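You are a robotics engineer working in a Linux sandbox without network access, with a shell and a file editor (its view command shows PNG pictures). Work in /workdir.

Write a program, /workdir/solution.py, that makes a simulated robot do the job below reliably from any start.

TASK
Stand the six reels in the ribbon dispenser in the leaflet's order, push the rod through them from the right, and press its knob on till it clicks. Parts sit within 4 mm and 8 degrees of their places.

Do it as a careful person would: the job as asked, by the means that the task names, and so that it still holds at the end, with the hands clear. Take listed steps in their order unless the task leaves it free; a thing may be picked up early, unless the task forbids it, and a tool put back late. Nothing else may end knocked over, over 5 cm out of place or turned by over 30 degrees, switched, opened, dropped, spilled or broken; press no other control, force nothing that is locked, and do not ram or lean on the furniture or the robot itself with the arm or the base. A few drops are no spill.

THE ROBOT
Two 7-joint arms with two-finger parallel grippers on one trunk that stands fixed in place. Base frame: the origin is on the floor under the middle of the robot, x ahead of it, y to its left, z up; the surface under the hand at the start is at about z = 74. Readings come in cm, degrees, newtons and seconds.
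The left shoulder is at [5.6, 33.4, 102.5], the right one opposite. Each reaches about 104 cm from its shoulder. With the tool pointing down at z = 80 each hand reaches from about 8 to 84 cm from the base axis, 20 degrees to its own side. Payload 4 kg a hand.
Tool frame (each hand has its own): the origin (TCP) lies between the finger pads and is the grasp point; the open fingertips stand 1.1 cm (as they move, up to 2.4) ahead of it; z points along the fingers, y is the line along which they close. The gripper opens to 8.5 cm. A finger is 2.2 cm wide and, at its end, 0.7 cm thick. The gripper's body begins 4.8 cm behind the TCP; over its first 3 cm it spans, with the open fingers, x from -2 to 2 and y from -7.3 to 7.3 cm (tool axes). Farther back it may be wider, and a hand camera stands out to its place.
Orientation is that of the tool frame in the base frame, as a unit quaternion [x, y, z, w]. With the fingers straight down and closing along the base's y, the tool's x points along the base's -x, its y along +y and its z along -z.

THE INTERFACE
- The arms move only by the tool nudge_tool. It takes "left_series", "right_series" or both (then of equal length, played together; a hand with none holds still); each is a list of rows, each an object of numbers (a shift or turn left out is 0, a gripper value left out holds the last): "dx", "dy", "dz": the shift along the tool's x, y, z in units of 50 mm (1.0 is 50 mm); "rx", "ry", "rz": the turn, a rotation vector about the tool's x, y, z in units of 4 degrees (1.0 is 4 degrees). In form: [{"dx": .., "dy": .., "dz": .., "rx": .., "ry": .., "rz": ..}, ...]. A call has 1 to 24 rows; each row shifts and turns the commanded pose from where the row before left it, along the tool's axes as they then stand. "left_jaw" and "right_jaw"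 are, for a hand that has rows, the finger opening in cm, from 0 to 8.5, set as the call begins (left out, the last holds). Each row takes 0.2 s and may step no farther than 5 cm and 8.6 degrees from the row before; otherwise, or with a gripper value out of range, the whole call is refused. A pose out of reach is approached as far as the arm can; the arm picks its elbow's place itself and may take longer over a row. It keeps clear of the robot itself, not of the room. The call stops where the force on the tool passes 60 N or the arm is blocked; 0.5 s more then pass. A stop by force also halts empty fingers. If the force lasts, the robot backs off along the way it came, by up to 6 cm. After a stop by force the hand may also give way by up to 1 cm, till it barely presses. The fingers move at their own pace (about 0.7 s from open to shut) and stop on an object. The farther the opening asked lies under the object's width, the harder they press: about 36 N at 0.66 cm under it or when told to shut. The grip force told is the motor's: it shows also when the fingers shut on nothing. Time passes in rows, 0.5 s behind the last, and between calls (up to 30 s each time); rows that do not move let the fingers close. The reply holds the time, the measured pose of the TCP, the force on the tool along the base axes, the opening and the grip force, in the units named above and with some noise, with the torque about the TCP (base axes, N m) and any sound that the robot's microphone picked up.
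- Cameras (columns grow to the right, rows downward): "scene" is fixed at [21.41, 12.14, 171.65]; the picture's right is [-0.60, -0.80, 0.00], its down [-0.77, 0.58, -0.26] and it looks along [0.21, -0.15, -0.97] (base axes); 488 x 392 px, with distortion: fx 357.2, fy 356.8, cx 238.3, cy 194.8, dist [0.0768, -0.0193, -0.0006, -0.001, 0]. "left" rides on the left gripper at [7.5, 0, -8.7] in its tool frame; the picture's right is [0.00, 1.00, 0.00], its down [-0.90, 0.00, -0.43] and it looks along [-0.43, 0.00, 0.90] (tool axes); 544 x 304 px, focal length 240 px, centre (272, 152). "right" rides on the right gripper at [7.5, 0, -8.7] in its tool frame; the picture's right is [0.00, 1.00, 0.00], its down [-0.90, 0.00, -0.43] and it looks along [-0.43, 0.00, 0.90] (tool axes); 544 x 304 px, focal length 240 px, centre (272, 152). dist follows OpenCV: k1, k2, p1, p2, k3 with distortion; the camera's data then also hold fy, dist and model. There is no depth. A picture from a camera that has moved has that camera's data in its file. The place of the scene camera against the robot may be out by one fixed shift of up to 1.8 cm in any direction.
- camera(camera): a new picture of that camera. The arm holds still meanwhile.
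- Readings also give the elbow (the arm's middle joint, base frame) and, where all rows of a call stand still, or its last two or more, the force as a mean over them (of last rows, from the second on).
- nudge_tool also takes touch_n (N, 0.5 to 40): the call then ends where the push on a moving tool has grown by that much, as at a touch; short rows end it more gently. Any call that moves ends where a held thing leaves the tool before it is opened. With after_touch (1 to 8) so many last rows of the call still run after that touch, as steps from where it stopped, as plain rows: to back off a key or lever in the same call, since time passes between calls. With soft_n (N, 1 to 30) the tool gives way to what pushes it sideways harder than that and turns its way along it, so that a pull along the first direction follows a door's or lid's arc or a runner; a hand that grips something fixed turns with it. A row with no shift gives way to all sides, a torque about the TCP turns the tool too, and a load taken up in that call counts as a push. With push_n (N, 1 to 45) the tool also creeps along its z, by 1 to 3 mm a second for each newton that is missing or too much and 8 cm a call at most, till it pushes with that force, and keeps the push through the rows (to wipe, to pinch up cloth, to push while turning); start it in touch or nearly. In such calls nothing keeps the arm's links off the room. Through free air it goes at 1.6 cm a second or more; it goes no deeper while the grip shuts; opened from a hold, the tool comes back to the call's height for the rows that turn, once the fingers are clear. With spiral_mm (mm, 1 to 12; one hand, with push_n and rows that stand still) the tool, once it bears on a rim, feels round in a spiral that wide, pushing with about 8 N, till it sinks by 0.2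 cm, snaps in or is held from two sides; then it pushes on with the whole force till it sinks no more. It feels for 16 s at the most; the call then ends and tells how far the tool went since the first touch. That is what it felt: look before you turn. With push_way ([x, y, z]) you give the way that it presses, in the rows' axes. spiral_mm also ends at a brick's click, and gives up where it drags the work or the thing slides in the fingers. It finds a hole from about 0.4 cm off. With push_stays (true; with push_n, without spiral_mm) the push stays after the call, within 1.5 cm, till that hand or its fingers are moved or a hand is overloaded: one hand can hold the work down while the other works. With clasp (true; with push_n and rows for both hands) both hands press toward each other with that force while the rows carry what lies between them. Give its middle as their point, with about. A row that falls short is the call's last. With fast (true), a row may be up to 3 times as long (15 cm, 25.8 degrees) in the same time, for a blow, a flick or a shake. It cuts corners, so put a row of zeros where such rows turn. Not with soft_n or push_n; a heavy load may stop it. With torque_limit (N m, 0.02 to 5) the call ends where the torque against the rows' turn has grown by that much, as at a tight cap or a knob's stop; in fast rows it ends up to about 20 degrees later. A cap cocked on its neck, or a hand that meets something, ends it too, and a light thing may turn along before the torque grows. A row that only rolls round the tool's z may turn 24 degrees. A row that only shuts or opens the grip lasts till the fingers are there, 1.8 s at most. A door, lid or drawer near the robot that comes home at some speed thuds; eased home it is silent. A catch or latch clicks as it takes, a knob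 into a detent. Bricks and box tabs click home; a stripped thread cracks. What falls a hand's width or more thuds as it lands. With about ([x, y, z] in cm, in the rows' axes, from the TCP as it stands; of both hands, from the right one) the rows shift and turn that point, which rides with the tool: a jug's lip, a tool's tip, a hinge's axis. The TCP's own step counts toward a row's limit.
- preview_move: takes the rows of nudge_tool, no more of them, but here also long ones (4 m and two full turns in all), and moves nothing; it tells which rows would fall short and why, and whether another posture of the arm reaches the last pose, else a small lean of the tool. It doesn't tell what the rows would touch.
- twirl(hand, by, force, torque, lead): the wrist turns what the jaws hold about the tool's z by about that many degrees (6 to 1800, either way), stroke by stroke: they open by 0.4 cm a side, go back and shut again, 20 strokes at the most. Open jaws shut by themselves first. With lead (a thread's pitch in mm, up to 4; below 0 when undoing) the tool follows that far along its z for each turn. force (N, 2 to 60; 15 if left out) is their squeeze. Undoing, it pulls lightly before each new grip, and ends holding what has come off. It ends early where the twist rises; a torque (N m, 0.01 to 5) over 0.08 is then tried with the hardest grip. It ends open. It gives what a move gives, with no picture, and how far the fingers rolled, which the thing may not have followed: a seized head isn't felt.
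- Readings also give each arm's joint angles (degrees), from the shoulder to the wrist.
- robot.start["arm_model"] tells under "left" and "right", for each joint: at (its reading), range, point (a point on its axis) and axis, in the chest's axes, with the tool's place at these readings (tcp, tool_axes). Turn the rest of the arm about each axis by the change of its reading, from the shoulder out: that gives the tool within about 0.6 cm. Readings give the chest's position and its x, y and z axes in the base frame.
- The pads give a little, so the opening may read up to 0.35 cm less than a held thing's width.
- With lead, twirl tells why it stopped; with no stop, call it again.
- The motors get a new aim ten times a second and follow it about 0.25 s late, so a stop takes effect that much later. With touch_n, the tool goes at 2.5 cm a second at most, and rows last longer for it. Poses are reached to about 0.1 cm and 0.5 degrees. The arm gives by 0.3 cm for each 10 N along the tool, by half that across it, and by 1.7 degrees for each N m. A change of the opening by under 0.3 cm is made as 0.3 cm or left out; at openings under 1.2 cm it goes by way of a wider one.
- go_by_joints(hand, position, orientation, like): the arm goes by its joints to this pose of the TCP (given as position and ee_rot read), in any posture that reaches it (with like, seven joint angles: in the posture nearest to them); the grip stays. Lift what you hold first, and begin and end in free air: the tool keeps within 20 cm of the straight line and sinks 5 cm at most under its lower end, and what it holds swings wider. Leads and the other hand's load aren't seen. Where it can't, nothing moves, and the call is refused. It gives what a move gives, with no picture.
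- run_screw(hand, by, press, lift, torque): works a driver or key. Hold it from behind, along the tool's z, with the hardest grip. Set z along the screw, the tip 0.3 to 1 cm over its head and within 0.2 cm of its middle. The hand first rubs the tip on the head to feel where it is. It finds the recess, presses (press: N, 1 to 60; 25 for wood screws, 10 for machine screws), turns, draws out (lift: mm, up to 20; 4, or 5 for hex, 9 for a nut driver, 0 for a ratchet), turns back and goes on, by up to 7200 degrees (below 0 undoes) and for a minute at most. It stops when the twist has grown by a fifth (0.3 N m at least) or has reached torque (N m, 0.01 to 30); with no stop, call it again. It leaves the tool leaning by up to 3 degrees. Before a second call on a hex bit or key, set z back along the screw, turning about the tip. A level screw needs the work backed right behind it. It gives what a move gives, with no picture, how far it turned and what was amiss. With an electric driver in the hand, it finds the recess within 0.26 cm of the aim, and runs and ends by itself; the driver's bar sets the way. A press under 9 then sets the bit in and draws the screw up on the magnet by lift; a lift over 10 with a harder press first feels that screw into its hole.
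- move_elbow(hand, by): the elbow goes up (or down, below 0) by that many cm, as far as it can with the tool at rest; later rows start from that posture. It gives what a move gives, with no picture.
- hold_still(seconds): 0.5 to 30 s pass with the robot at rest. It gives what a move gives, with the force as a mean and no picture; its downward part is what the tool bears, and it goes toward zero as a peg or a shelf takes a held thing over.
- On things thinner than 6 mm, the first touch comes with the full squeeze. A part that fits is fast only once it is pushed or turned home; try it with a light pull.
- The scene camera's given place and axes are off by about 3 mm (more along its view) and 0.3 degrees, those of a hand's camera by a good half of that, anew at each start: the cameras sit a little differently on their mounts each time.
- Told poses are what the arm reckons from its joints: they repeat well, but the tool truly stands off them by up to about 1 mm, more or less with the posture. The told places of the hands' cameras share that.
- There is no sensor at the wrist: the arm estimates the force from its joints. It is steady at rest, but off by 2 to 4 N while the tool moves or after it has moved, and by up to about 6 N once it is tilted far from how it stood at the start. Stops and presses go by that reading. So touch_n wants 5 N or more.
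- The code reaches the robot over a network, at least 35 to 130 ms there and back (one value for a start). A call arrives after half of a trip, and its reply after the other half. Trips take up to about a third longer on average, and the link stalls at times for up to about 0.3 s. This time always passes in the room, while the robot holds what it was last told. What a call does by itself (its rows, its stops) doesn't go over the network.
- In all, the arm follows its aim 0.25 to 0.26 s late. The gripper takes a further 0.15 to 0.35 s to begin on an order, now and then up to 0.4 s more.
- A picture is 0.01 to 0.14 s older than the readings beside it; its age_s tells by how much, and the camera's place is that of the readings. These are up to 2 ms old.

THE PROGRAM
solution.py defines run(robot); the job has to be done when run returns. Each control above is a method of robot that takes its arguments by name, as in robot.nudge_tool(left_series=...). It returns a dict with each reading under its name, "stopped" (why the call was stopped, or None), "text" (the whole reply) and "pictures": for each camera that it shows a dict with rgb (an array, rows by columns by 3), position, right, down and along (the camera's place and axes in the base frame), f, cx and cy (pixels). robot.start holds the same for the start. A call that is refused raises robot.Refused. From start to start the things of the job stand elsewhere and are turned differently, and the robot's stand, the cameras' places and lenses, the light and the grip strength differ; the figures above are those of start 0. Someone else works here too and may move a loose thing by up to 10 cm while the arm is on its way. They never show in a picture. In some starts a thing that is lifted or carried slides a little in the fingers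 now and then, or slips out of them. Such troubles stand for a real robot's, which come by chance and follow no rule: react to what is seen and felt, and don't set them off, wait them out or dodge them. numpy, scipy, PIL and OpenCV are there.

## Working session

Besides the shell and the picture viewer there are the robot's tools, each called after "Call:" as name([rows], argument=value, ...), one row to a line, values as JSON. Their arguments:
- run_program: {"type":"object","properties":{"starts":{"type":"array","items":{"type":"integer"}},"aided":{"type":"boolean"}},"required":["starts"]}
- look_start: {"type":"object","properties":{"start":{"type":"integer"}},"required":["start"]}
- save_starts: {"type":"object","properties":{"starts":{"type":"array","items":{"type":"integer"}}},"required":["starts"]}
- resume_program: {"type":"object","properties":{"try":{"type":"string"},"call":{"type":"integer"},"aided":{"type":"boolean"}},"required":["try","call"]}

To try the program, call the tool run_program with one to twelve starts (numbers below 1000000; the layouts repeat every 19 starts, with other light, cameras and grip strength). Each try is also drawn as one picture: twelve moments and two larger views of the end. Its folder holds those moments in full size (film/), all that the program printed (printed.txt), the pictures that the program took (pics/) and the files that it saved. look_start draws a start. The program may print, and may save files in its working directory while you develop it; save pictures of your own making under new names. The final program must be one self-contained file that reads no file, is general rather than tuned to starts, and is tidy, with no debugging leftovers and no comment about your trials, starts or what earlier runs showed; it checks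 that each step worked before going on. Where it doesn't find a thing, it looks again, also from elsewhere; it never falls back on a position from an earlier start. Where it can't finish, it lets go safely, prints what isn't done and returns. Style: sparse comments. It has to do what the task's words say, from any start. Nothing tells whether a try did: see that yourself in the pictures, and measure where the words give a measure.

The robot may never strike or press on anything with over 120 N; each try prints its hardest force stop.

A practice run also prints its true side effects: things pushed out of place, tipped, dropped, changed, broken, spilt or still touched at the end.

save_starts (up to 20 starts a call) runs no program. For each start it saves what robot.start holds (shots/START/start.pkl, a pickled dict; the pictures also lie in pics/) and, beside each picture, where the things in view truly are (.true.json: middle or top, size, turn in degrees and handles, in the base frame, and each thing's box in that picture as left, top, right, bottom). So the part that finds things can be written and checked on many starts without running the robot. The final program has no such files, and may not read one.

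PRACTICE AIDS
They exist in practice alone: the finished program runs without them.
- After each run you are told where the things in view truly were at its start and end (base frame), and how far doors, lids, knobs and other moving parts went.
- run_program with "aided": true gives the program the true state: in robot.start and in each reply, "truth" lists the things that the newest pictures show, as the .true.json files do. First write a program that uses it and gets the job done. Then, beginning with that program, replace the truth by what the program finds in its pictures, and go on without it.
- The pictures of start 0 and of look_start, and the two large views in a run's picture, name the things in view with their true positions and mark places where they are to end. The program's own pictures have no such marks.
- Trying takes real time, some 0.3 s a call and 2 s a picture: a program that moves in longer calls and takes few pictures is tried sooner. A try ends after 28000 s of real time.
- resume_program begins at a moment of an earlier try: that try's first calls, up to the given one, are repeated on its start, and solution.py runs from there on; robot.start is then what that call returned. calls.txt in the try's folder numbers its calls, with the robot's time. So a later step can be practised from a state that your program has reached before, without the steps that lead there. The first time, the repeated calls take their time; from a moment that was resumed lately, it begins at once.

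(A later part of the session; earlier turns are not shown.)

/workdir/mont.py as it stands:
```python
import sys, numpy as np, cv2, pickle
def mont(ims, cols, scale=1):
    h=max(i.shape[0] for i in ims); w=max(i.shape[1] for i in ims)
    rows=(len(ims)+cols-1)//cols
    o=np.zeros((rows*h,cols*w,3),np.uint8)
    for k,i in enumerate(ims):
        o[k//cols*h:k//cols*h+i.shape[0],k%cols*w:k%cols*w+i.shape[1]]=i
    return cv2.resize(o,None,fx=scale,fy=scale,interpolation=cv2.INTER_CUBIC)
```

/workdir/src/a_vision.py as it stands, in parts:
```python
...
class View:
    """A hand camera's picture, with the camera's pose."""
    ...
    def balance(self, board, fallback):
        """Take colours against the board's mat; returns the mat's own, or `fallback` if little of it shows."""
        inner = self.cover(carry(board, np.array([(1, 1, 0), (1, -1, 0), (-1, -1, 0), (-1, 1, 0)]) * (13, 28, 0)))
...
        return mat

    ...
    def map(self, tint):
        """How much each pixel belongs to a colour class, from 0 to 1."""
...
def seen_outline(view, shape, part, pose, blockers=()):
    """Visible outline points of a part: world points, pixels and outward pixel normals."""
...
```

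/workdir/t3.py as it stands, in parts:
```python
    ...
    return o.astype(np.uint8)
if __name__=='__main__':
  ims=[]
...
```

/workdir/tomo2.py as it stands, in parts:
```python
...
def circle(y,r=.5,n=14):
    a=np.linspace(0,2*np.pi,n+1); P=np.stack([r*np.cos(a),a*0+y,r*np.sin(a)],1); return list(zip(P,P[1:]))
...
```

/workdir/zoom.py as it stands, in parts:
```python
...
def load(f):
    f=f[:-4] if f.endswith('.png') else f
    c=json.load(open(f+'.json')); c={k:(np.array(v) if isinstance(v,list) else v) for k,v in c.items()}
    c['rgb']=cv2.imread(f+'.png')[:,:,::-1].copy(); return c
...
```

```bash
        chroma = self.chroma[(inner & self.free > 0) & (np.linalg.norm(self.chroma - fallback, axis=2) < 0.2)]
        mat = np.median(chroma, axis=0) if len(chroma) > 25000 else fallback
        self.chroma -= np.float32(mat)
        return mat

    def project(self, points):''')
open('src/a_vision.py','w').write(s)

open('src/b_motion.py','w').write('''

DOWN = spin(Y * 180)
WRIST_BACK, WRIST_REACH = 31.0, 70.0
TRAVEL_Z = TABLE_Z + 15
OPEN = 8.5


class Trouble(Exception):
    """A step that did not work."""


def facing(point, yaw, pitch=0.0, lean=0.0):
    """A tool pose: fingers down and rolled by `yaw`, then swung round y by `pitch` and round x by `lean`."""
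    return shift(*point) @ spin((lean, pitch, 0)) @ spin(Z * yaw) @ DOWN


def back(distance):
    return shift(0, 0, -distance)


def apart(a, b):
    """The distance and the angle between two poses."""
    between = inverse(a) @ b
    return np.linalg.norm(origin(between)), np.linalg.norm(rotvec_of(between))


class Rig:
    def __init__(self, robot):
        self.robot, self.reply, self.heard = robot, robot.start, []
        self.left, self.right = Hand(self, "left"), Hand(self, "right")

    def nudge(self, **arguments):
        self.reply = self.robot.nudge_tool(**arguments)
        self.heard += [line for line in self.reply["text"].splitlines() if line.startswith("heard")]


class Hand:
    def __init__(self, rig, side):
        self.rig, self.side, self.sign = rig, side, 1 if side == "left" else -1
        self.shoulder = np.array(rig.reply["chest position"]) + rig.reply["arm_model"][side]["point"][1]
        self.aim, self.mount, self.mat_chroma = self.pose, MOUNT, np.array([0, -0.06])
        # What it holds, that thing's pose in the tool frame, and the tool's pose when taking it.
        self.load = self.grip = self.taken_at = None

    def reading(self, name):
        return self.rig.reply[f"{self.side}_{name}"]

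    @property
    def pose(self):
        return shift(*self.reading("position")) @ spin(Rotation.from_quat(self.reading("ee_rot")).as_rotvec(True))

    @property
    def opening(self):
        return self.reading("opening")

    @property
    def held(self):
        return self.pose @ self.grip

    def calibrate(self, picture):
        """Find how the camera sits on the hand from the open fingers in its picture."""
        view = View(picture, np.eye(4), MOUNT, self.opening)
        view.free[:] = 1
        pads, support = fit([view], PADS, np.eye(4), [0.12, 0.12, 0.17, 0.1, 0.1, 0.1], (8, 6, 4, 3, 2, 1.5), MOUNT)
        if support > 0.6:
            self.mount = inverse(pads) @ MOUNT

    def view(self, picture=None):
        picture = picture or self.rig.robot.camera(camera=self.side)["pictures"][self.side]
        return View(picture, self.pose, self.mount, self.opening)

    def angles(self, pose):
        """The inverse of `facing`, with the yaw inside this wrist's range."""
        swing = unit(np.cross(-Z, pose[:3, 2])) * np.degrees(np.arccos(np.clip(-pose[2, 2], -1, 1)))
        return np.array([wrap(yaw_of(spin(-swing) @ pose), 140 * self.sign), swing[1], swing[0]])

    def stretch(self, pose):
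        """How far the wrist would be beyond its easy reach."""
        return np.linalg.norm(carry(pose, -Z * WRIST_BACK) - self.shoulder) - WRIST_REACH

    def easy(self, frame, relative, swing=(0, -40, 0)):
        """`frame @ relative`, swung round the frame by as little of `swing` as the reach allows."""
        poses = [frame @ spin(np.multiply(swing, share)) @ relative for share in np.linspace(0, 1, 11)]
        return next((pose for pose in poses if self.stretch(pose) <= 0), min(poses, key=self.stretch))

    def move(self, *goals, jaw=None, step=4.5, rest=2, **options):
        """Go through the goals; tells whether nothing stopped the move."""
        path = [self.aim]
        for goal in goals or [self.aim]:
            start, way = origin(path[-1]), origin(goal) - origin(path[-1])
            angles, turn = self.angles(path[-1]), self.angles(goal) - self.angles(path[-1])
            count = int(max(np.linalg.norm(way) / step, np.linalg.norm(turn) / 7.5)) + 1
            path += [facing(start + way * k / count, *(angles + turn * k / count)) for k in range(1, count + 1)]
        path += path[-1:] * rest
        if jaw is not None:
            options[f"{self.side}_jaw"] = jaw
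        while len(path) > 1:
            steps = [inverse(a) @ b for a, b in zip(path[:24], path[1:25])]
            rows = [dict(zip(("dx", "dy", "dz", "rx", "ry", "rz"), map(float, np.r_[origin(s) / 5, rotvec_of(s) / 4])))
                    for s in steps]
            self.rig.nudge(**{f"{self.side}_series": rows}, **options)
            path = path[len(rows):]
            self.aim = self.pose if self.rig.reply["stopped"] else path[0]
            if self.rig.reply["stopped"]:
                return False
        return True

    def set_jaw(self, opening):
        self.move(jaw=opening, rest=0)

    def go(self, *goals, **options):
        """A move through free air that has to arrive."""
        for _ in range(3):
            if not self.move(*goals, **options):
                raise Trouble(f"the {self.side} hand was stopped: {self.rig.reply['stopped']}")
            distance, angle = apart(self.pose, goals[-1])
            if distance < 0.3 and angle < 1.2:
                return
            self.aim, goals = self.pose, goals[-1:]
        raise Trouble(f"the {self.side} hand can't reach {origin(goals[-1]).round()}")

    def travel(self, goal, height=TRAVEL_Z, **options):
        """Go to a pose by way of a height that clears everything on the board."""
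        lifted = [shift(0, 0, max(0, height - pose[2, 3])) @ pose for pose in (self.aim, goal)]
        self.go(*lifted, goal, **options)

    def trim(self, point, within):
        """Shift the hand till the held thing's origin is on a point."""
        for _ in range(6):
            error = point - origin(self.held)
            if np.hypot(error[0], error[2]) < within:
                break
            self.move(shift(*0.6 * error) @ self.aim)
''')
EOF
cat > src/c_job.py <<'EOF'


REEL_GRIP = facing((0, 0, 3.5), 0)
KNOB_GRIP = facing((0, 0.4, fingertip(2) - 0.55), 270)
CRADLE_HEIGHT = 0.6
DROP = 1.0


class Job:
    def __init__(self, robot):
        self.rig = Rig(robot)
        self.left, self.right = self.rig.left, self.rig.right
        self.board = self.dispenser = self.order = None
        self.seen, self.seated = {}, set()
        self.threaded = self.snapped = False

    # Looking

    def look(self, hand):
        view = hand.view()
        hand.mat_chroma = view.balance(self.board, hand.mat_chroma)
        return view

    def park(self, hand):
        goal = facing((40, self.board[1, 3] + 43 * hand.sign, TABLE_Z + 28), 0)
        if apart(hand.aim, goal)[0] > 1:
            hand.travel(goal, jaw=OPEN)

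    def call_up(self, hand):
        """Make room for a hand, unless the other one is holding something."""
        other = self.right if hand is self.left else self.left
        if not other.load:
            self.park(other)
        return hand

    def overviews(self, hand):
        """Pictures of the board, the first from over its middle."""
        for x, y, height in ((3, 0, 31), (3, 20 * hand.sign, 27), (3, -15 * hand.sign, 27), (-5, 0, 31), (12, 0, 29)):
            hand.travel(hand.easy(self.board @ shift(x, y), facing((0, 0, height), 0, 10)), jaw=OPEN)
            yield self.look(hand)

    def slot(self, index):
        return shift(0, (2.5 - index) * SLOT_PITCH)

    def contents(self):
        return [(SHAPES[self.order[index]], self.slot(index)) for index in self.seated]

    def blockers(self):
        held = [(SHAPES[hand.load], hand.held) for hand in (self.left, self.right) if hand.load in SHAPES]
        return held + [(shape, self.dispenser @ pose) for shape, pose in self.contents()]

    def spot(self, view, name):
        if self.dispenser is not None:
            view.hide(carry(self.dispenser, np.vstack([solid.corners for solid in DISPENSER.solids])))
        if name == "rod":
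            return find_rod(view, self.board)
        return find_round(view, SHAPES[name], self.board, CRADLE_HEIGHT * (name == "knob"))

    def search(self, hand, name):
        for view in self.overviews(self.call_up(hand)):
            pose = self.spot(view, name)
            if pose is not None:
                return pose
        raise Trouble(f"can't find the {name}")

    def search_dispenser(self, hand):
        """Find the dispenser anywhere on the board; returns the picture that shows it."""
        centre = carry(self.board, (5, 0, HOLE_HEIGHT))
        for count, view in enumerate(self.overviews(self.call_up(hand))):
            yaws = np.arange(-90, 90, 2.5) if count else np.arange(-30, 31, 2.5)
            pose, support = find_dispenser([view], centre, 26, yaws, self.contents())
            if support > 0.5:
                self.dispenser = pose
                return view
        raise Trouble("can't find the dispenser")

    def track(self, views):
        """Bring the dispenser's pose up to date; returns how far it has moved, or None if it is lost."""
        pose, support = follow_dispenser(views, self.dispenser, self.blockers())
        if support < 0.55:
            yaws = wrap(yaw_of(self.dispenser), 0, 180) + np.arange(-20, 21, 2.5)
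            found = find_dispenser(views, origin(self.dispenser), 12, yaws, self.contents())
            pose, support = max(found, (pose, support), key=lambda item: item[1])
        if support < 0.45:
            return None
        moved = max(apart(self.dispenser @ shift(0, y), pose @ shift(0, y))[0] for y in (HALF_LENGTH, -HALF_LENGTH))
        self.dispenser = pose
        return moved

    def hover(self, hand, aim):
        """Go to the pose that `aim` gives for the dispenser where it now is; returns the picture from there."""
        for _ in range(4):
            hand.travel(aim(), jaw=None if hand.load else OPEN)
            view = self.look(hand)
            moved = self.track([view])
            if moved is None:
                if hand.load:
                    break
                self.search_dispenser(hand)
            elif moved < 1.5:
                return view
        raise Trouble("lost sight of the dispenser")

    # Getting ready

    def find_board(self):
        views = []
        for hand in (self.left, self.right):
            hand.calibrate(self.rig.reply["pictures"][hand.side])
            views.append(hand.view(self.rig.reply["pictures"][hand.side]))
        for x, y in ((0, 0), (50, -15), (65, -15), (40, -15), (55, -35), (55, 5)):
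            if x:
                self.right.travel(self.right.easy(shift(x, y, TABLE_Z), facing((0, 0, 33), 0)))
                views = views[-2:] + [self.right.view()]
            self.board, support = find_board(views, (50, -10, TABLE_Z + BOARD_HEIGHT))
            if support > 0.5:
                view = next(self.overviews(self.call_up(self.right)))
                self.board, support = find_board([view], origin(self.board))
                if support > 0.5:
                    return
        raise Trouble("can't find the board")

    def read_leaflet(self):
        hand = self.call_up(self.right)
        for y, distance in ((-11, 16), (-2, 14), (-20, 14), (-11, 11), (7, 14), (-29, 14), (-2, 10), (-20, 10)):
            frame = self.board @ shift(24, y, 5.5)
            hand.travel(hand.easy(frame, facing((0, 0, 0), 0, -25) @ back(distance), (0, -20, 0)), jaw=OPEN)
            view = hand.view()
            view.chroma -= hand.mat_chroma
            self.order = read_order(view, frame[2, 3])
            if self.order:
                return
        raise Trouble("can't read the leaflet")

    def straighten(self):
        """Have the dispenser stand as in the leaflet: label to the front, with room at both ends."""
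        hand = self.right
        for _ in range(4):
            place = inverse(self.board) @ self.dispenser
            if abs(yaw_of(place)) < 5 and 4.5 < place[0, 3] < 12.6 and -8 < place[1, 3] < 14:
                return
            self.call_up(hand)
            self.hover(hand, lambda: hand.easy(placed(origin(self.dispenser)), facing((0, 0, 12), 0)))
            place = inverse(self.board) @ self.dispenser
            flipped = abs(yaw_of(place)) > 90
            goal = self.board @ shift(np.clip(place[0, 3], 6.5, 10), np.clip(place[1, 3], -5, 11), HOLE_HEIGHT)
            grasp = self.dispenser @ facing((0, 0, -0.4), -90)
            if hand.stretch(grasp) > 1:
                goal = self.board @ shift(6.5, np.clip(place[1, 3], -5, 3), HOLE_HEIGHT) @ spin(Z * 180 * flipped)
                grasp = hand.easy(self.dispenser @ spin(Z * 180 * flipped), facing((0, 0, -0.4), -90), (35, 0, 0))
            self.take(hand, "dispenser", self.dispenser, grasp, OPEN, 2 * HALF_WIDTH)
            way = [shift(0, 0, 0.8) @ pose for pose in (self.dispenser, goal)]
            if apart(self.dispenser, goal)[1] > 30 or apart(self.dispenser, goal)[0] > 5:
                middle = carry(self.board, (4, np.clip(place[1, 3], -3, 3), HOLE_HEIGHT))
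                way = [self.dispenser, placed(middle, yaw_of(self.dispenser)), placed(middle, yaw_of(goal)), goal]
                way = [shift(0, 0, 4.5) @ pose for pose in way]
            hand.go(*(pose @ inverse(hand.grip) for pose in way), step=2)
            hand.taken_at = goal @ inverse(hand.grip)
            self.set_down(hand)
            self.dispenser = goal
        raise Trouble("can't set the dispenser straight")

    # Handling

    def take(self, hand, name, pose, grasp, jaw, width):
        hand.travel(grasp @ back(4), jaw=jaw)
        if not hand.move(grasp, step=1, touch_n=8):
            hand.go(grasp @ back(4))
            raise Trouble(f"the fingers met something beside the {name}")
        hand.set_jaw(width - 0.8)
        if not -0.35 < hand.opening - width < 0.2:
            self.release(hand, jaw)
            raise Trouble(f"missed the {name}")
        # The fingers have centred it and set it square.
        slip = origin(inverse(grasp) @ hand.pose) * (1, 0, 1)
        hand.load, hand.grip, hand.taken_at = name, shift(*-slip) @ inverse(grasp) @ pose, grasp

    def release(self, hand, jaw, rise=4.5):
        hand.set_jaw(min(OPEN, jaw))
        hand.load = None
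        hand.go(hand.aim @ back(rise), step=2)

    def set_down(self, hand):
        hand.move(shift(0, 0, -0.1) @ hand.taken_at, step=1, touch_n=8)
        self.release(hand, hand.opening + 1.7)

    def let_go(self):
        """Put back whatever is still held and lift the hands."""
        for hand in (self.left, self.right):
            if hand.load == "rod" and self.threaded:
                self.release(hand, 3.5)
            elif hand.load:
                hand.travel(shift(0, 0, 3) @ hand.taken_at)
                self.set_down(hand)
            hand.move(shift(0, 0, max(0, TRAVEL_Z - hand.aim[2, 3])) @ hand.aim)

    def close_in(self, hand, name, viewpoint):
        """Find a loose part and look at it from close by, till it is where it was expected."""
        pose = self.seen.pop(name, None)
        for _ in range(5):
            if pose is None:
                pose = self.search(hand, name)
            self.call_up(hand).travel(viewpoint(pose), jaw=OPEN)
            view = self.look(hand)
            expected, pose = pose, self.spot(view, name)
            if pose is not None and apart(viewpoint(pose), viewpoint(expected))[0] < 2:
                return pose, view
        raise Trouble(f"can't get a good look at the {name}")

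    # The reels

    def handiest(self, *poses):
        return min((self.right, self.left), key=lambda hand: sum(max(0, hand.stretch(pose @ REEL_GRIP) + 12) ** 2
                                                                 for pose in poses))

    def stand_reel(self, index):
        name = self.order[index]
        if self.seen.get(name) is None:
            self.seen[name] = self.search(self.right, name)
        hand = self.handiest(self.seen[name], self.dispenser @ self.slot(index))
        reel, _ = self.close_in(hand, name, lambda pose: hand.easy(shift(*origin(pose)), REEL_GRIP @ back(6)))
        if rise_of(reel) > 45:
            raise Trouble(f"the {name} reel lies flat")
        reel = placed(origin(reel), wrap(yaw_of(reel), 70 * hand.sign, 180))
        self.take(hand, name, reel, hand.easy(reel, REEL_GRIP), 4.0, REEL_WIDTH)
        hand.grip = inverse(REEL_GRIP) @ shift(*(origin(hand.grip) - origin(inverse(REEL_GRIP))) * (-1, 1, -1))

        def over(height):
            return hand.easy(shift(0, 0, height) @ self.dispenser @ self.slot(index), inverse(hand.grip))

        view = self.hover(hand, lambda: over(6.5))
        held, support = fit([view], SHAPES[name], hand.held, [0.5, 0.05, 0.5, 0, 0, 0], (10, 7, 4, 3, 2))
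        print("   in hand", origin(inverse(hand.held) @ held), support)
        if hand.opening < REEL_WIDTH - 0.4:
            hand.load = None
            raise Trouble(f"the {name} reel has slipped out")
        hand.go(over(5.5))
        if not hand.move(over(DROP), step=1, touch_n=8):
            raise Trouble(f"the {name} reel doesn't go into its slot")
        self.release(hand, REEL_WIDTH + 0.5)
        view = self.hover(hand, lambda: over(6.5))
        if not self.stands(view, index):
            raise Trouble(f"the {name} reel doesn't stand in its slot")
        self.seated.add(index)

    def stands(self, view, index):
        shape, slot = SHAPES[self.order[index]], self.dispenser @ self.slot(index)
        others = [(other, pose) for other, pose in self.blockers() if other is not shape]
        pose, support = fit([view], shape, slot, [0.2, 0.3, 0.01, 0, 0, 3], (5, 3, 2),
                            blockers=[(DISPENSER, self.dispenser), *others])
        print("   stands", origin(inverse(slot) @ pose), apart(slot, pose), support)
        return support > 0.3 and apart(slot, pose)[0] < 0.45 and apart(slot, pose)[1] < 7

    # The rod

    def watch(self, y, yaw):
        """Where the left hand looks at a point on the dispenser's axis."""
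        return self.left.easy(self.dispenser @ shift(0, y), facing((0, 0, 0), yaw, -12, -8) @ back(9.5), (-30, -25, 0))

    def take_rod(self):
        hand = self.right

        def viewpoint(pose, yaw=0):
            return hand.easy(shift(*carry(pose, -Y * 19)), facing((0, 0, 12), yaw))

        rod, view = self.close_in(hand, "rod", viewpoint)
        hand.travel(viewpoint(rod, -180))
        rod, support = fit([view, self.look(hand)], SHAPES["rod"], rod, [0.5, 0.5, 0.6, 2, 0, 2], (8, 6, 4, 3, 2, 1.5))
        print("   rod", origin(rod), yaw_of(rod), rise_of(rod), support)
        if support < 0.4:
            raise Trouble("can't see the rod well")
        point = carry(rod, -Y * (SHAFT_LENGTH + HANDLE_LENGTH - 1.5))
        depth = np.clip(point[2] - ground(self.board, point) - 0.5, 0.5, 1.2)
        relative = facing(carry(inverse(rod), point), -270, 0, 15) @ back(fingertip(2 * HANDLE_RADIUS) - depth)
        self.take(hand, "rod", rod, rod @ relative, 3.5, 2 * HANDLE_RADIUS)

    def rod_at(self, y):
        return self.right.easy(self.dispenser @ shift(0, y), inverse(self.right.grip))

    def measure_rod(self):
        """Measure the held rod against the dispenser from two sides."""
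        left, views = self.left, []
        for yaw in (0, 180) if left.angles(left.aim)[0] < 90 else (180, 0):
            left.go(self.watch(-HALF_LENGTH, yaw))
            views.append(self.look(left))
        if self.track(views) is None:
            raise Trouble("lost sight of the dispenser")
        blockers = [(shape, self.dispenser @ pose) for shape, pose in self.contents()]
        for view in views:
            pose, _ = fit([view], DISPENSER, self.dispenser, [0.1] * 6, (2, 1.5, 1.2), view.eye, blockers)
            view.eye = self.dispenser @ inverse(pose) @ view.eye
        blockers.append((DISPENSER, self.dispenser))
        starts = [self.right.pose @ spin(Y * droop) @ self.right.grip for droop in (0, -2, 2, -4, 4, -6, 6)]
        rod, support = max((fit(views, SHAFT, start, [0.5, 0.3, 0.5, 2, 0, 2], (8, 6, 4, 3, 2, 1.5), blockers=blockers)
                            for start in starts), key=lambda found: found[1])
        r = inverse(self.dispenser) @ rod
        print("   rod to dispenser", origin(r), yaw_of(r), rise_of(r), support, "change", origin(inverse(self.right.held) @ rod))
        if support < 0.4:
            raise Trouble("can't see the rod's tip")
        self.right.grip = inverse(self.right.pose) @ rod
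        return inverse(self.dispenser) @ rod

    def aim_rod(self, y):
        """Lay the rod along the dispenser's axis with its tip at y."""
        hand, axis = self.right, self.dispenser[:3, 1]
        for _ in range(8):
            skew = np.degrees(np.cross(hand.held[:3, 1], axis))
            if np.linalg.norm(skew) < 0.15:
                break
            pivot, gain = origin(hand.held), 1 if np.linalg.norm(skew) > 0.6 else 0.6
            error = carry(self.dispenser, Y * y) - pivot
            hand.move(shift(*pivot + gain * error) @ spin(gain * skew) @ shift(*-pivot) @ hand.aim, step=1)
        hand.trim(carry(self.dispenser, Y * y), 0.04)
        r = inverse(self.dispenser) @ hand.held
        print("   aimed", _, origin(r), yaw_of(r), rise_of(r))

    def slide(self, hand, y, **options):
        """Move the held thing's origin along the dispenser's axis to y."""
        way = y - carry(inverse(self.dispenser), origin(hand.held))[1]
        return hand.move(shift(*self.dispenser[:3, 1] * way) @ hand.aim, step=0.5, **options)

    def feed_rod(self, y):
        """Push the tip on to y; tells whether it got there without shoving the dispenser."""
        free = self.slide(self.right, y, touch_n=12)
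        moved = self.track([self.look(self.left)])
        r = inverse(self.dispenser) @ self.right.held
        print("   fed", y, free, moved, origin(r), yaw_of(r), rise_of(r))
        if moved is None:
            raise Trouble("lost sight of the dispenser")
        return carry(inverse(self.dispenser), origin(self.right.held))[1] > y - 0.45

    def thread_rod(self):
        left, right = self.left, self.right
        self.take_rod()
        right.go(shift(0, 0, 5) @ right.aim, step=1.5)
        self.hover(left, lambda: self.watch(0, 0) @ back(5))
        right.travel(shift(0, 0, 3) @ self.rod_at(-HALF_LENGTH - 2.5), height=0, step=3)
        right.go(self.rod_at(-HALF_LENGTH - 2.5), step=1.5)
        for attempt in range(8):
            rod = self.measure_rod()
            self.aim_rod(-HALF_LENGTH - 0.8)
            if np.hypot(rod[0, 3], rod[2, 3]) > 0.15 or abs(rod[1, 3] + HALF_LENGTH + 0.8) > 0.5:
                continue
            if self.feed_rod(-HALF_LENGTH + 1.0):
                left.go(self.watch(6, 180 * (left.angles(left.aim)[0] > 90)))
                if all(self.feed_rod(y) for y in (-4, 3, 10.2, 11.9)):
                    self.slide(right, KNOB_SEAT - 0.05, touch_n=12)
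                    self.threaded = True
                    return
            self.slide(right, -HALF_LENGTH - 1)
        raise Trouble("the rod doesn't go through")

    # The knob

    def take_knob(self):
        hand = self.left

        def viewpoint(pose, yaw=90):
            return hand.easy(placed(origin(pose), yaw_of(self.board)), facing((0, 0, 8), yaw))

        knob, view = self.close_in(hand, "knob", viewpoint)
        views = [view]
        for yaw in (180, 270):
            hand.go(viewpoint(knob, yaw))
            views.append(self.look(hand))
        knob = placed(origin(knob), yaw_of(self.board))
        knob, support = fit(views, SHAPES["knob"], knob, [0.4, 0.4, 0.4, 3, 0, 4], (8, 6, 4, 3, 2, 1.5))
        print("   knob", origin(knob), yaw_of(knob), rise_of(knob), support)
        if support < 0.5:
            raise Trouble("can't see the knob well")
        self.take(hand, "knob", knob, knob @ KNOB_GRIP, 3.4, 2 * KNOB_RADIUS)
        self.knob_check()

    def knob_check(self):
        hand = self.left
        view = self.look(hand)
        held, support = fit([view], SHAPES["knob"], hand.held, [0.05, 0.01, 0.5, 0, 0, 0], (8, 6, 4, 3, 2))
        print("   knob in hand", origin(inverse(hand.held) @ held), support)
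        return view

    def press_knob(self):
        hand = self.left
        self.take_knob()

        def knob_at(y):
            return hand.easy(self.dispenser @ shift(0, y), inverse(hand.grip))

        hand.travel(knob_at(KNOB_SEAT + 4), height=TABLE_Z + 10, step=3)
        view = self.knob_check()
        pose, support = fit([view], DISPENSER, self.dispenser, [0.2, 0.2, 0.2, 0, 0, 0.3], (3, 2, 1.5, 1.2),
                            blockers=self.blockers())
        print("   dispenser from the end", origin(inverse(self.dispenser) @ pose), support)
        for x, z in ((0, 0), (0, 0.15), (0, -0.15), (0.15, 0), (-0.15, 0), (0, 0.3), (0, -0.3)):
            hand.go(knob_at(KNOB_SEAT + 1.6))
            hand.trim(carry(pose, (x, KNOB_SEAT + 1.6, z)), 0.04)
            free = self.slide(hand, KNOB_SEAT + 0.2, touch_n=6)
            print("   knob on", x, z, free, origin(inverse(self.dispenser) @ hand.held), hand.reading("force"))
            if carry(inverse(self.dispenser), origin(hand.held))[1] > KNOB_SEAT + 0.5:
                continue
            self.rig.heard.clear()
            start = hand.aim
            while not self.snapped and np.dot(hand.reading("force"), self.dispenser[:3, 1]) < 30 and apart(start, hand.aim)[0] < 5:
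                hand.move(shift(*self.dispenser[:3, 1] * -0.4) @ hand.aim, step=0.25)
                self.snapped = any("snap" in sound or "click" in sound for sound in self.rig.heard)
                print("   press", hand.reading("force"), self.rig.heard)
            hand.move(start, step=0.5)
            if self.snapped:
                self.release(hand, 3.4)
                self.release(self.right, 3.4)
                return
        raise Trouble("the knob doesn't click on")

    # The whole job

    def work(self):
        if self.board is None:
            self.find_board()
        if self.order is None:
            self.read_leaflet()
        view = self.search_dispenser(self.right)
        self.seen = {name: self.spot(view, name) for name in SHAPES}
        self.straighten()
        for index in range(6):
            if index not in self.seated:
                self.stand_reel(index)
        self.thread_rod()
        self.press_knob()
        for hand in (self.left, self.right):
            self.park(hand)


def run(robot):
    job = Job(robot)
    for _ in range(3):
        try:
            job.work()
            return
        except Trouble as trouble:
            print("Trouble:", trouble)
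            job.let_go()
EOF
cat > src/d_dev.py <<'EOF'


# ---- development tail ----
import pickle as _pk, time as _time, traceback as _tb
np.set_printoptions(suppress=True, precision=2, linewidth=200)
_run, _log, _T, _job = run, [], {}, [None]
def _f(x):
    if isinstance(x, np.ndarray) and x.shape == (4, 4): return f"{origin(x)} yaw {yaw_of(x):.1f} rise {rise_of(x):.1f}"
    if isinstance(x, (tuple, list)): return "(" + ", ".join(map(_f, x)) + ")"
    if isinstance(x, (float, np.floating)): return f"{x:.2f}"
    if isinstance(x, Hand): return x.side
    if isinstance(x, View): return f"v{x.n}"
    return str(x) if not callable(x) else ""
import builtins as _b
def print(*a): _b.print(*[_f(x) for x in a])
def _true(key):
    for n, t in _T.items():
        if key in n and "leaflet" not in n and not (key == "rod" and "knob" in n) and not (key == "dispenser" and "rod" in n): return f"TRUE {t['centre']} {t['yaw']} {t['tilt']}"
    return ""
def _wrap(owner, name, show=None):
    old = getattr(owner, name) if owner else globals()[name]
    def new(*a, **k):
        if show is None: print(f"[{_calls[0]}] {name}", *a[1:3])
        r = old(*a, **k)
        if show: print(f"   {name}", *show(a, r))
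        return r
    setattr(owner, name, new) if owner else globals().__setitem__(name, new)
_calls = [0]
class _Robot:
    def __init__(s, r): s.r = r; s.start = r.start; s.Refused = r.Refused
    def __getattr__(s, n):
        f = getattr(s.r, n)
        def g(**k):
            _calls[0] += 1
            r = f(**k)
            for t in r.get("truth", None) or []: _T[t["name"]] = t
            extra = [l for l in r["text"].split("\n") if l.startswith(("heard", "stopped")) or "short" in l or "reach" in l]
            if extra: _b.print(f"      !{_calls[0]}", [e[:170] for e in extra])
            return r
        return g
_view = Hand.view
def _v(self, picture=None):
    picture = picture or self.rig.robot.camera(camera=self.side)["pictures"][self.side]
    v = _view(self, picture); v.n = len(_log); j = _job[0]
    _log.append(dict(pic=dict(rgb=cv2.imencode(".png", np.asarray(picture["rgb"]))[1], f=picture["f"], cx=picture["cx"], cy=picture["cy"]), tool=self.pose, mount=self.mount, opening=self.opening, side=self.side, mat=self.mat_chroma, call=_calls[0],
                     truth=dict(_T), board=j.board, dispenser=j.dispenser, seated=set(j.seated), order=j.order, held={h.side: (h.load, h.held) for h in (j.left, j.right) if h.load}))
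    return v
Hand.view = _v
_init = Job.__init__
def _i(self, robot): _job[0] = self; _init(self, robot)
Job.__init__ = _i
for _n in ("read_leaflet", "straighten", "stand_reel", "thread_rod", "take_rod", "take_knob", "press_knob", "search", "search_dispenser", "take", "let_go"):
    if hasattr(Job, _n): _wrap(Job, _n)
_wrap(Job, "spot", lambda a, r: (a[1], a[2], r, _true(a[2])))
_wrap(None, "find_board", lambda a, r: (a[0], r, _true("board")))
_wrap(None, "find_dispenser", lambda a, r: (a[0], r, _true("dispenser")))
_wrap(None, "follow_dispenser", lambda a, r: (a[0], r, _true("dispenser")))
_wrap(None, "read_order", lambda a, r: (a[0], r))
def run(robot):
    t = _time.process_time()
    try: _run(_Robot(robot))
    except Exception: _b.print(_tb.format_exc())
    finally:
        _pk.dump(_log, open("views.pkl", "wb")); _b.print("cpu", round(_time.process_time() - t), "views", len(_log), "END", "snapped" if _job[0].snapped else "NOT DONE")
EOF
cat > build.sh <<'EOF'
#!/bin/bash
cd /workdir
if [ "$1" = final ]; then cat src/a_vision.py src/b_motion.py src/c_job.py > solution.py; else cat src/a_vision.py src/b_motion.py src/c_job.py src/d_dev.py > solution.py; fi
python3 -c "import ast,sys; ast.parse(open('solution.py').read())" && python3 -c "import solution"
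EOF
chmod +x build.sh; ./build.sh; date
```

```text
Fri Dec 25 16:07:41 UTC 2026
```

Call:
run_program(starts=[0], aided=true)

```text
start 0: the program ran to its end; ended at 119 s after 76 calls; force stops 0; side effects: none; picture: runs/011_start0/film.png
truly, at the start (base frame, cm): ribbon dispenser middle [55.4, -5.5, 77.3], turned -90.0 degrees; white tulle reel middle [37.1, -28.8, 77.3], turned 0.0 degrees; teal tulle reel middle [37.1, 16.0, 77.3], turned 0.0 degrees; yellow satin reel middle [37.1, -34.0, 77.3], turned 0.0 degrees; pink lace reel middle [37.1, 5.6, 77.3], turned 0.0 degrees; brown velvet reel middle [37.1, -23.6, 77.3], turned 0.0 degrees; purple satin reel middle [37.1, 10.8, 77.3], turned 0.0 degrees; dispenser rod middle [44.9, -13.4, 76.6], turned -180.0 degrees; rod knob middle [44.8, 11.0, 76.2], turned 160.0 degrees; reel project board middle [46.4, -9.0, 75.3], turned -90.0 degrees; dispenser leaflet middle [80.2, -8.1, 87.3], turned -92.0 degrees
truly, at the end (base frame, cm): ribbon dispenser middle [55.4, -5.5, 77.3], turned -90.0 degrees; white tulle reel middle [55.3, 3.0, 78.4], turned 0.0 degrees; teal tulle reel middle [55.3, -0.4, 78.4], turned 0.0 degrees; yellow satin reel middle [55.6, -3.7, 78.5], turned 0.0 degrees; pink lace reel middle [37.1, 5.6, 77.3], turned 0.0 degrees; brown velvet reel middle [37.1, -23.6, 77.3], turned 0.0 degrees; purple satin reel middle [37.1, 10.8, 77.3], turned 0.0 degrees; dispenser rod middle [44.9, -13.4, 76.6], turned -180.0 degrees; rod knob middle [44.8, 11.0, 76.2], turned 160.0 degrees; reel project board middle [46.4, -9.0, 75.3], turned -90.0 degrees; dispenser leaflet middle [80.2, -8.1, 87.3], turned -92.0 degrees
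.45 -5.49 78.48] yaw 0.1 rise -0.0, 0.64) TRUE [55.4, -5.5, 77.3] -90.0 0
   stands [-0.48  0.05 -0.  ] (0.49, 1.50) 0.28
Trouble: the yellow reel doesn't stand in its slot
[46] let_go
[48] search_dispenser right
   find_dispenser (v14) ([55.45 -5.52 78.45] yaw -0.0 rise 0.0, 0.65) TRUE [55.4, -5.5, 77.3] -90.0 0
   spot v14 white [73.29  6.96 76.65] yaw 44.9 rise 0.0 TRUE [55.3, 3.0, 78.4] 0.0 90
   spot v14 brown [ 37.1  -23.69  77.25] yaw -1.3 rise 0.0 TRUE [37.1, -23.6, 77.3] 0.0 90
   spot v14 pink [37.02  5.68 77.25] yaw 0.7 rise -0.0 TRUE [37.1, 5.6, 77.3] 0.0 90
   spot v14 purple [36.99 10.86 77.25] yaw 2.4 rise -0.0 TRUE [37.1, 10.8, 77.3] 0.0 90
   spot v14 teal None TRUE [55.3, -0.4, 78.4] 0.0 90
   spot v14 yellow None TRUE [55.6, -3.7, 78.5] 0.0 90
   spot v14 knob [44.8  11.22 75.65] yaw 83.1 rise 90.0 TRUE [44.8, 11.0, 76.2] 160.0 93
   spot v14 rod [44.89  0.48 76.37] yaw 0.0 rise -0.1 TRUE [44.9, -13.4, 76.6] -180.0 90
[50] straighten
[50] stand_reel 2
[50] search right yellow
   spot v15 yellow None TRUE [55.6, -3.7, 78.5] 0.0 90
   spot v16 yellow None TRUE [55.6, -3.7, 78.5] 0.0 90
   spot v17 yellow None TRUE [55.6, -3.7, 78.5] 0.0 90
   spot v18 yellow None TRUE [55.6, -3.7, 78.5] 0.0 90
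   spot v19 yellow None TRUE [55.6, -3.7, 78.5] 0.0 90
Trouble: can't find the yellow
[60] let_go
[62] search_dispenser right
   find_dispenser (v20) ([55.42 -5.52 78.45] yaw -0.1 rise 0.0, 0.74) TRUE [55.4, -5.5, 77.3] -90.0 0
   spot v20 white [73.15  7.37 76.65] yaw 11.6 rise 0.0 TRUE [55.3, 3.0, 78.4] 0.0 90
   spot v20 brown [ 37.06 -23.68  77.25] yaw -0.5 rise 0.0 TRUE [37.1, -23.6, 77.3] 0.0 90
   spot v20 pink [37.03  5.75 77.25] yaw 3.3 rise -0.0 TRUE [37.1, 5.6, 77.3] 0.0 90
   spot v20 purple [37.   10.89 77.25] yaw 2.7 rise -0.0 TRUE [37.1, 10.8, 77.3] 0.0 90
   spot v20 teal None TRUE [55.3, -0.4, 78.4] 0.0 90
   spot v20 yellow None TRUE [55.6, -3.7, 78.5] 0.0 90
   spot v20 knob [44.75 11.28 75.65] yaw 84.9 rise 90.0 TRUE [44.8, 11.0, 76.2] 160.0 93
   spot v20 rod [44.84  0.55 76.36] yaw 0.1 rise -0.1 TRUE [44.9, -13.4, 76.6] -180.0 90
[64] straighten
[64] stand_reel 2
[64] search right yellow
   spot v21 yellow None TRUE [55.6, -3.7, 78.5] 0.0 90
   spot v22 yellow None TRUE [55.6, -3.7, 78.5] 0.0 90
   spot v23 yellow None TRUE [55.6, -3.7, 78.5] 0.0 90
   spot v24 yellow None TRUE [55.6, -3.7, 78.5] 0.0 90
   spot v25 yellow None TRUE [55.6, -3.7, 78.5] 0.0 90
Trouble: can't find the yellow
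[74] let_go
cpu 11 views 26 END NOT DONE
```

```bash
cd /workdir && head -50 runs/011_start0/printed.txt | cut -c1-170; cat > ov.py <<'EOF'
import sys,pickle,glob,time,json
import numpy as np, cv2
from mont import mont
_src=''.join(open(f'/workdir/src/{n}.py').read() for n in ('a_vision','b_motion','c_job'))
exec(compile(_src,'sol','exec'),globals())
np.set_printoptions(suppress=True,precision=2,linewidth=200)
_L={}
def log(run):
    if run not in _L: _L[run]=pickle.load(open(glob.glob(f'/workdir/runs/{run:03d}_*/views.pkl')[0],'rb'))
    return _L[run]
def V(run,n,bal=True):
    e=log(run)[n]; p=dict(e['pic']); p['rgb']=cv2.imdecode(p['rgb'],1)
    v=View(p,e['tool'],e['mount'],e['opening']); v.e=e; v.raw=p['rgb']
    if bal and e['board'] is not None: v.balance(e['board'],e['mat'])
    return v
def true(v,key):
    for n,t in v.e['truth'].items():
        if key in n and 'leaflet' not in n and not (key=='rod' and 'knob' in n) and not (key=='dispenser' and 'rod' in n): return t
COL=dict(teal=(200,200,0),purple=(255,0,130),pink=(200,150,255),red=(0,0,255),brown=(30,70,140),yellow=(0,255,255),brass=(0,140,0),white=(255,255,255))
def paint(v,tints=('white','brass','teal','purple','pink','red','brown','yellow')):
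    o=np.zeros(v.rgb.shape)
    for t in tints:
        m=v.map(t)[...,None]; o=o*(1-m)+m*np.array(COL[t])
    return o.astype(np.uint8)
def draw(v,items=(),s=2,mask=False,base=None,label=None):
    im=v.raw[:,:,::-1].copy() if base is None else base.copy()
    if mask: im[v.free==0,2]=np.minimum(im[v.free==0,2],200)+50
    im=cv2.resize(im,None,fx=s,fy=s,interpolation=cv2.INTER_CUBIC)
    for sh,pose,*bl in items:
        for part in sh.parts:
            for q in seen_outline(v,sh,part,pose,*bl)[1]: cv2.circle(im,tuple(((q+.5)*s*16).astype(int)),12,(0,255,0),-1,cv2.LINE_AA,4)
    if label is not None: cv2.putText(im,str(label),(5,15),0,.5,(0,255,255))
    return im
def save(ims,cols=2,name='m1',scale=1): cv2.imwrite(f'/workdir/pics/{name}.png',mont(ims,cols,scale))
if __name__=='__main__':
    r=int(sys.argv[1]); ns=[int(a) for a in sys.argv[2:] if a!='p']
    if 'p' in sys.argv: save(sum(([draw(V(r,n),s=1.5,label=n),draw(V(r,n),s=1.5,base=paint(V(r,n)))] for n in ns),[]))
    else: save([draw(V(r,n),s=1,label=n) for n in ns],3)
EOF
python3 ov.py 11 p 3 7 12 13 14
```

```text
   find_board (v0, v1) ([46.47 -9.12 74.54] yaw 0.1 rise -0.0, 0.69) 
   find_board (v2) ([46.43 -9.   74.55] yaw 0.1 rise -0.0, 0.78) TRUE [46.4, -9.0, 75.3] -90.0 0
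[3] read_leaflet
   read_order v3 (white, teal, yellow, pink, brown, purple)
[5] search_dispenser right
   find_dispenser (v4) ([55.41 -5.56 78.45] yaw 0.0 rise 0.0, 0.65) TRUE [55.4, -5.5, 77.3] -90.0 0
   spot v4 white [ 36.84 -28.96  77.25] yaw -3.7 rise 0.0 TRUE [37.1, -28.8, 77.3] 0.0 90
   spot v4 brown [ 37.1  -23.76  77.25] yaw -0.5 rise 0.0 TRUE [37.1, -23.6, 77.3] 0.0 90
   spot v4 pink [36.98  5.62 77.25] yaw 1.3 rise -0.0 TRUE [37.1, 5.6, 77.3] 0.0 90
   spot v4 purple [36.99 10.84 77.25] yaw 2.4 rise -0.0 TRUE [37.1, 10.8, 77.3] 0.0 90
   spot v4 teal [36.98 15.94 77.25] yaw 0.8 rise 0.0 TRUE [37.1, 16.0, 77.3] 0.0 90
   spot v4 yellow [ 37.19 -34.13  77.25] yaw 0.2 rise -0.0 TRUE [37.1, -34.0, 77.3] 0.0 90
   spot v4 knob [44.75 11.25 75.65] yaw 86.7 rise 90.0 TRUE [44.8, 11.0, 76.2] 160.0 93
   spot v4 rod [44.85  0.44 76.4 ] yaw 0.1 rise -0.1 TRUE [44.9, -13.4, 76.6] -180.0 90
[7] straighten
[7] stand_reel 0
   spot v5 white [ 37.33 -28.83  77.25] yaw 0.0 rise 0.0 TRUE [37.1, -28.8, 77.3] 0.0 90
[9] take right white
   follow_dispenser (v6) ([55.45 -5.53 78.46] yaw 0.1 rise -0.0, 0.69) TRUE [55.4, -5.5, 77.3] -90.0 0
   in hand [ 0.02 -0.01 -0.65] 0.35
   follow_dispenser (v7) ([55.44 -5.53 78.47] yaw 0.0 rise -0.0, 0.63) TRUE [55.4, -5.5, 77.3] -90.0 0
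   stands [0.21 0.01 0.  ] (0.21, 0.25) 0.81
[20] stand_reel 1
   spot v8 teal [37.39 15.93 77.25] yaw 2.3 rise 0.0 TRUE [37.1, 16.0, 77.3] 0.0 90
[22] take right teal
   follow_dispenser (v9) ([55.42 -5.52 78.47] yaw 0.0 rise -0.0, 0.66) TRUE [55.4, -5.5, 77.3] -90.0 0
   in hand [ 0.17 -0.06 -0.92] 0.58
   follow_dispenser (v10) ([55.44 -5.49 78.48] yaw 0.1 rise -0.0, 0.71) TRUE [55.4, -5.5, 77.3] -90.0 0
   stands [-0.43  0.01 -0.  ] (0.43, 0.04) 0.54
[33] stand_reel 2
   spot v11 yellow [ 36.58 -34.08  77.25] yaw 0.3 rise 0.0 TRUE [37.1, -34.0, 77.3] 0.0 90
[35] take right yellow
   follow_dispenser (v12) ([55.42 -5.5  78.48] yaw -0.0 rise -0.0, 0.65) TRUE [55.4, -5.5, 77.3] -90.0 0
   in hand [-0.06  0.02  0.08] 0.40
   follow_dispenser (v13) ([55.45 -5.49 78.48] yaw 0.1 rise -0.0, 0.64) TRUE [55.4, -5.5, 77.3] -90.0 0
   stands [-0.48  0.05 -0.  ] (0.49, 1.50) 0.28
Trouble: the yellow reel doesn't stand in its slot
[46] let_go
[48] search_dispenser right
   find_dispenser (v14) ([55.45 -5.52 78.45] yaw -0.0 rise 0.0, 0.65) TRUE [55.4, -5.5, 77.3] -90.0 0
   spot v14 white [73.29  6.96 76.65] yaw 44.9 rise 0.0 TRUE [55.3, 3.0, 78.4] 0.0 90
   spot v14 brown [ 37.1  -23.69  77.25] yaw -1.3 rise 0.0 TRUE [37.1, -23.6, 77.3] 0.0 90
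   spot v14 pink [37.02  5.68 77.25] yaw 0.7 rise -0.0 TRUE [37.1, 5.6, 77.3] 0.0 90
   spot v14 purple [36.99 10.86 77.25] yaw 2.4 rise -0.0 TRUE [37.1, 10.8, 77.3] 0.0 90
   spot v14 teal None TRUE [55.3, -0.4, 78.4] 0.0 90
   spot v14 yellow None TRUE [55.6, -3.7, 78.5] 0.0 90
   spot v14 knob [44.8  11.22 75.65] yaw 83.1 rise 90.0 TRUE [44.8, 11.0, 76.2] 160.0 93
   spot v14 rod [44.89  0.48 76.37] yaw 0.0 rise -0.1 TRUE [44.9, -13.4, 76.6] -180.0 90
[50] straighten
[50] stand_reel 2
```

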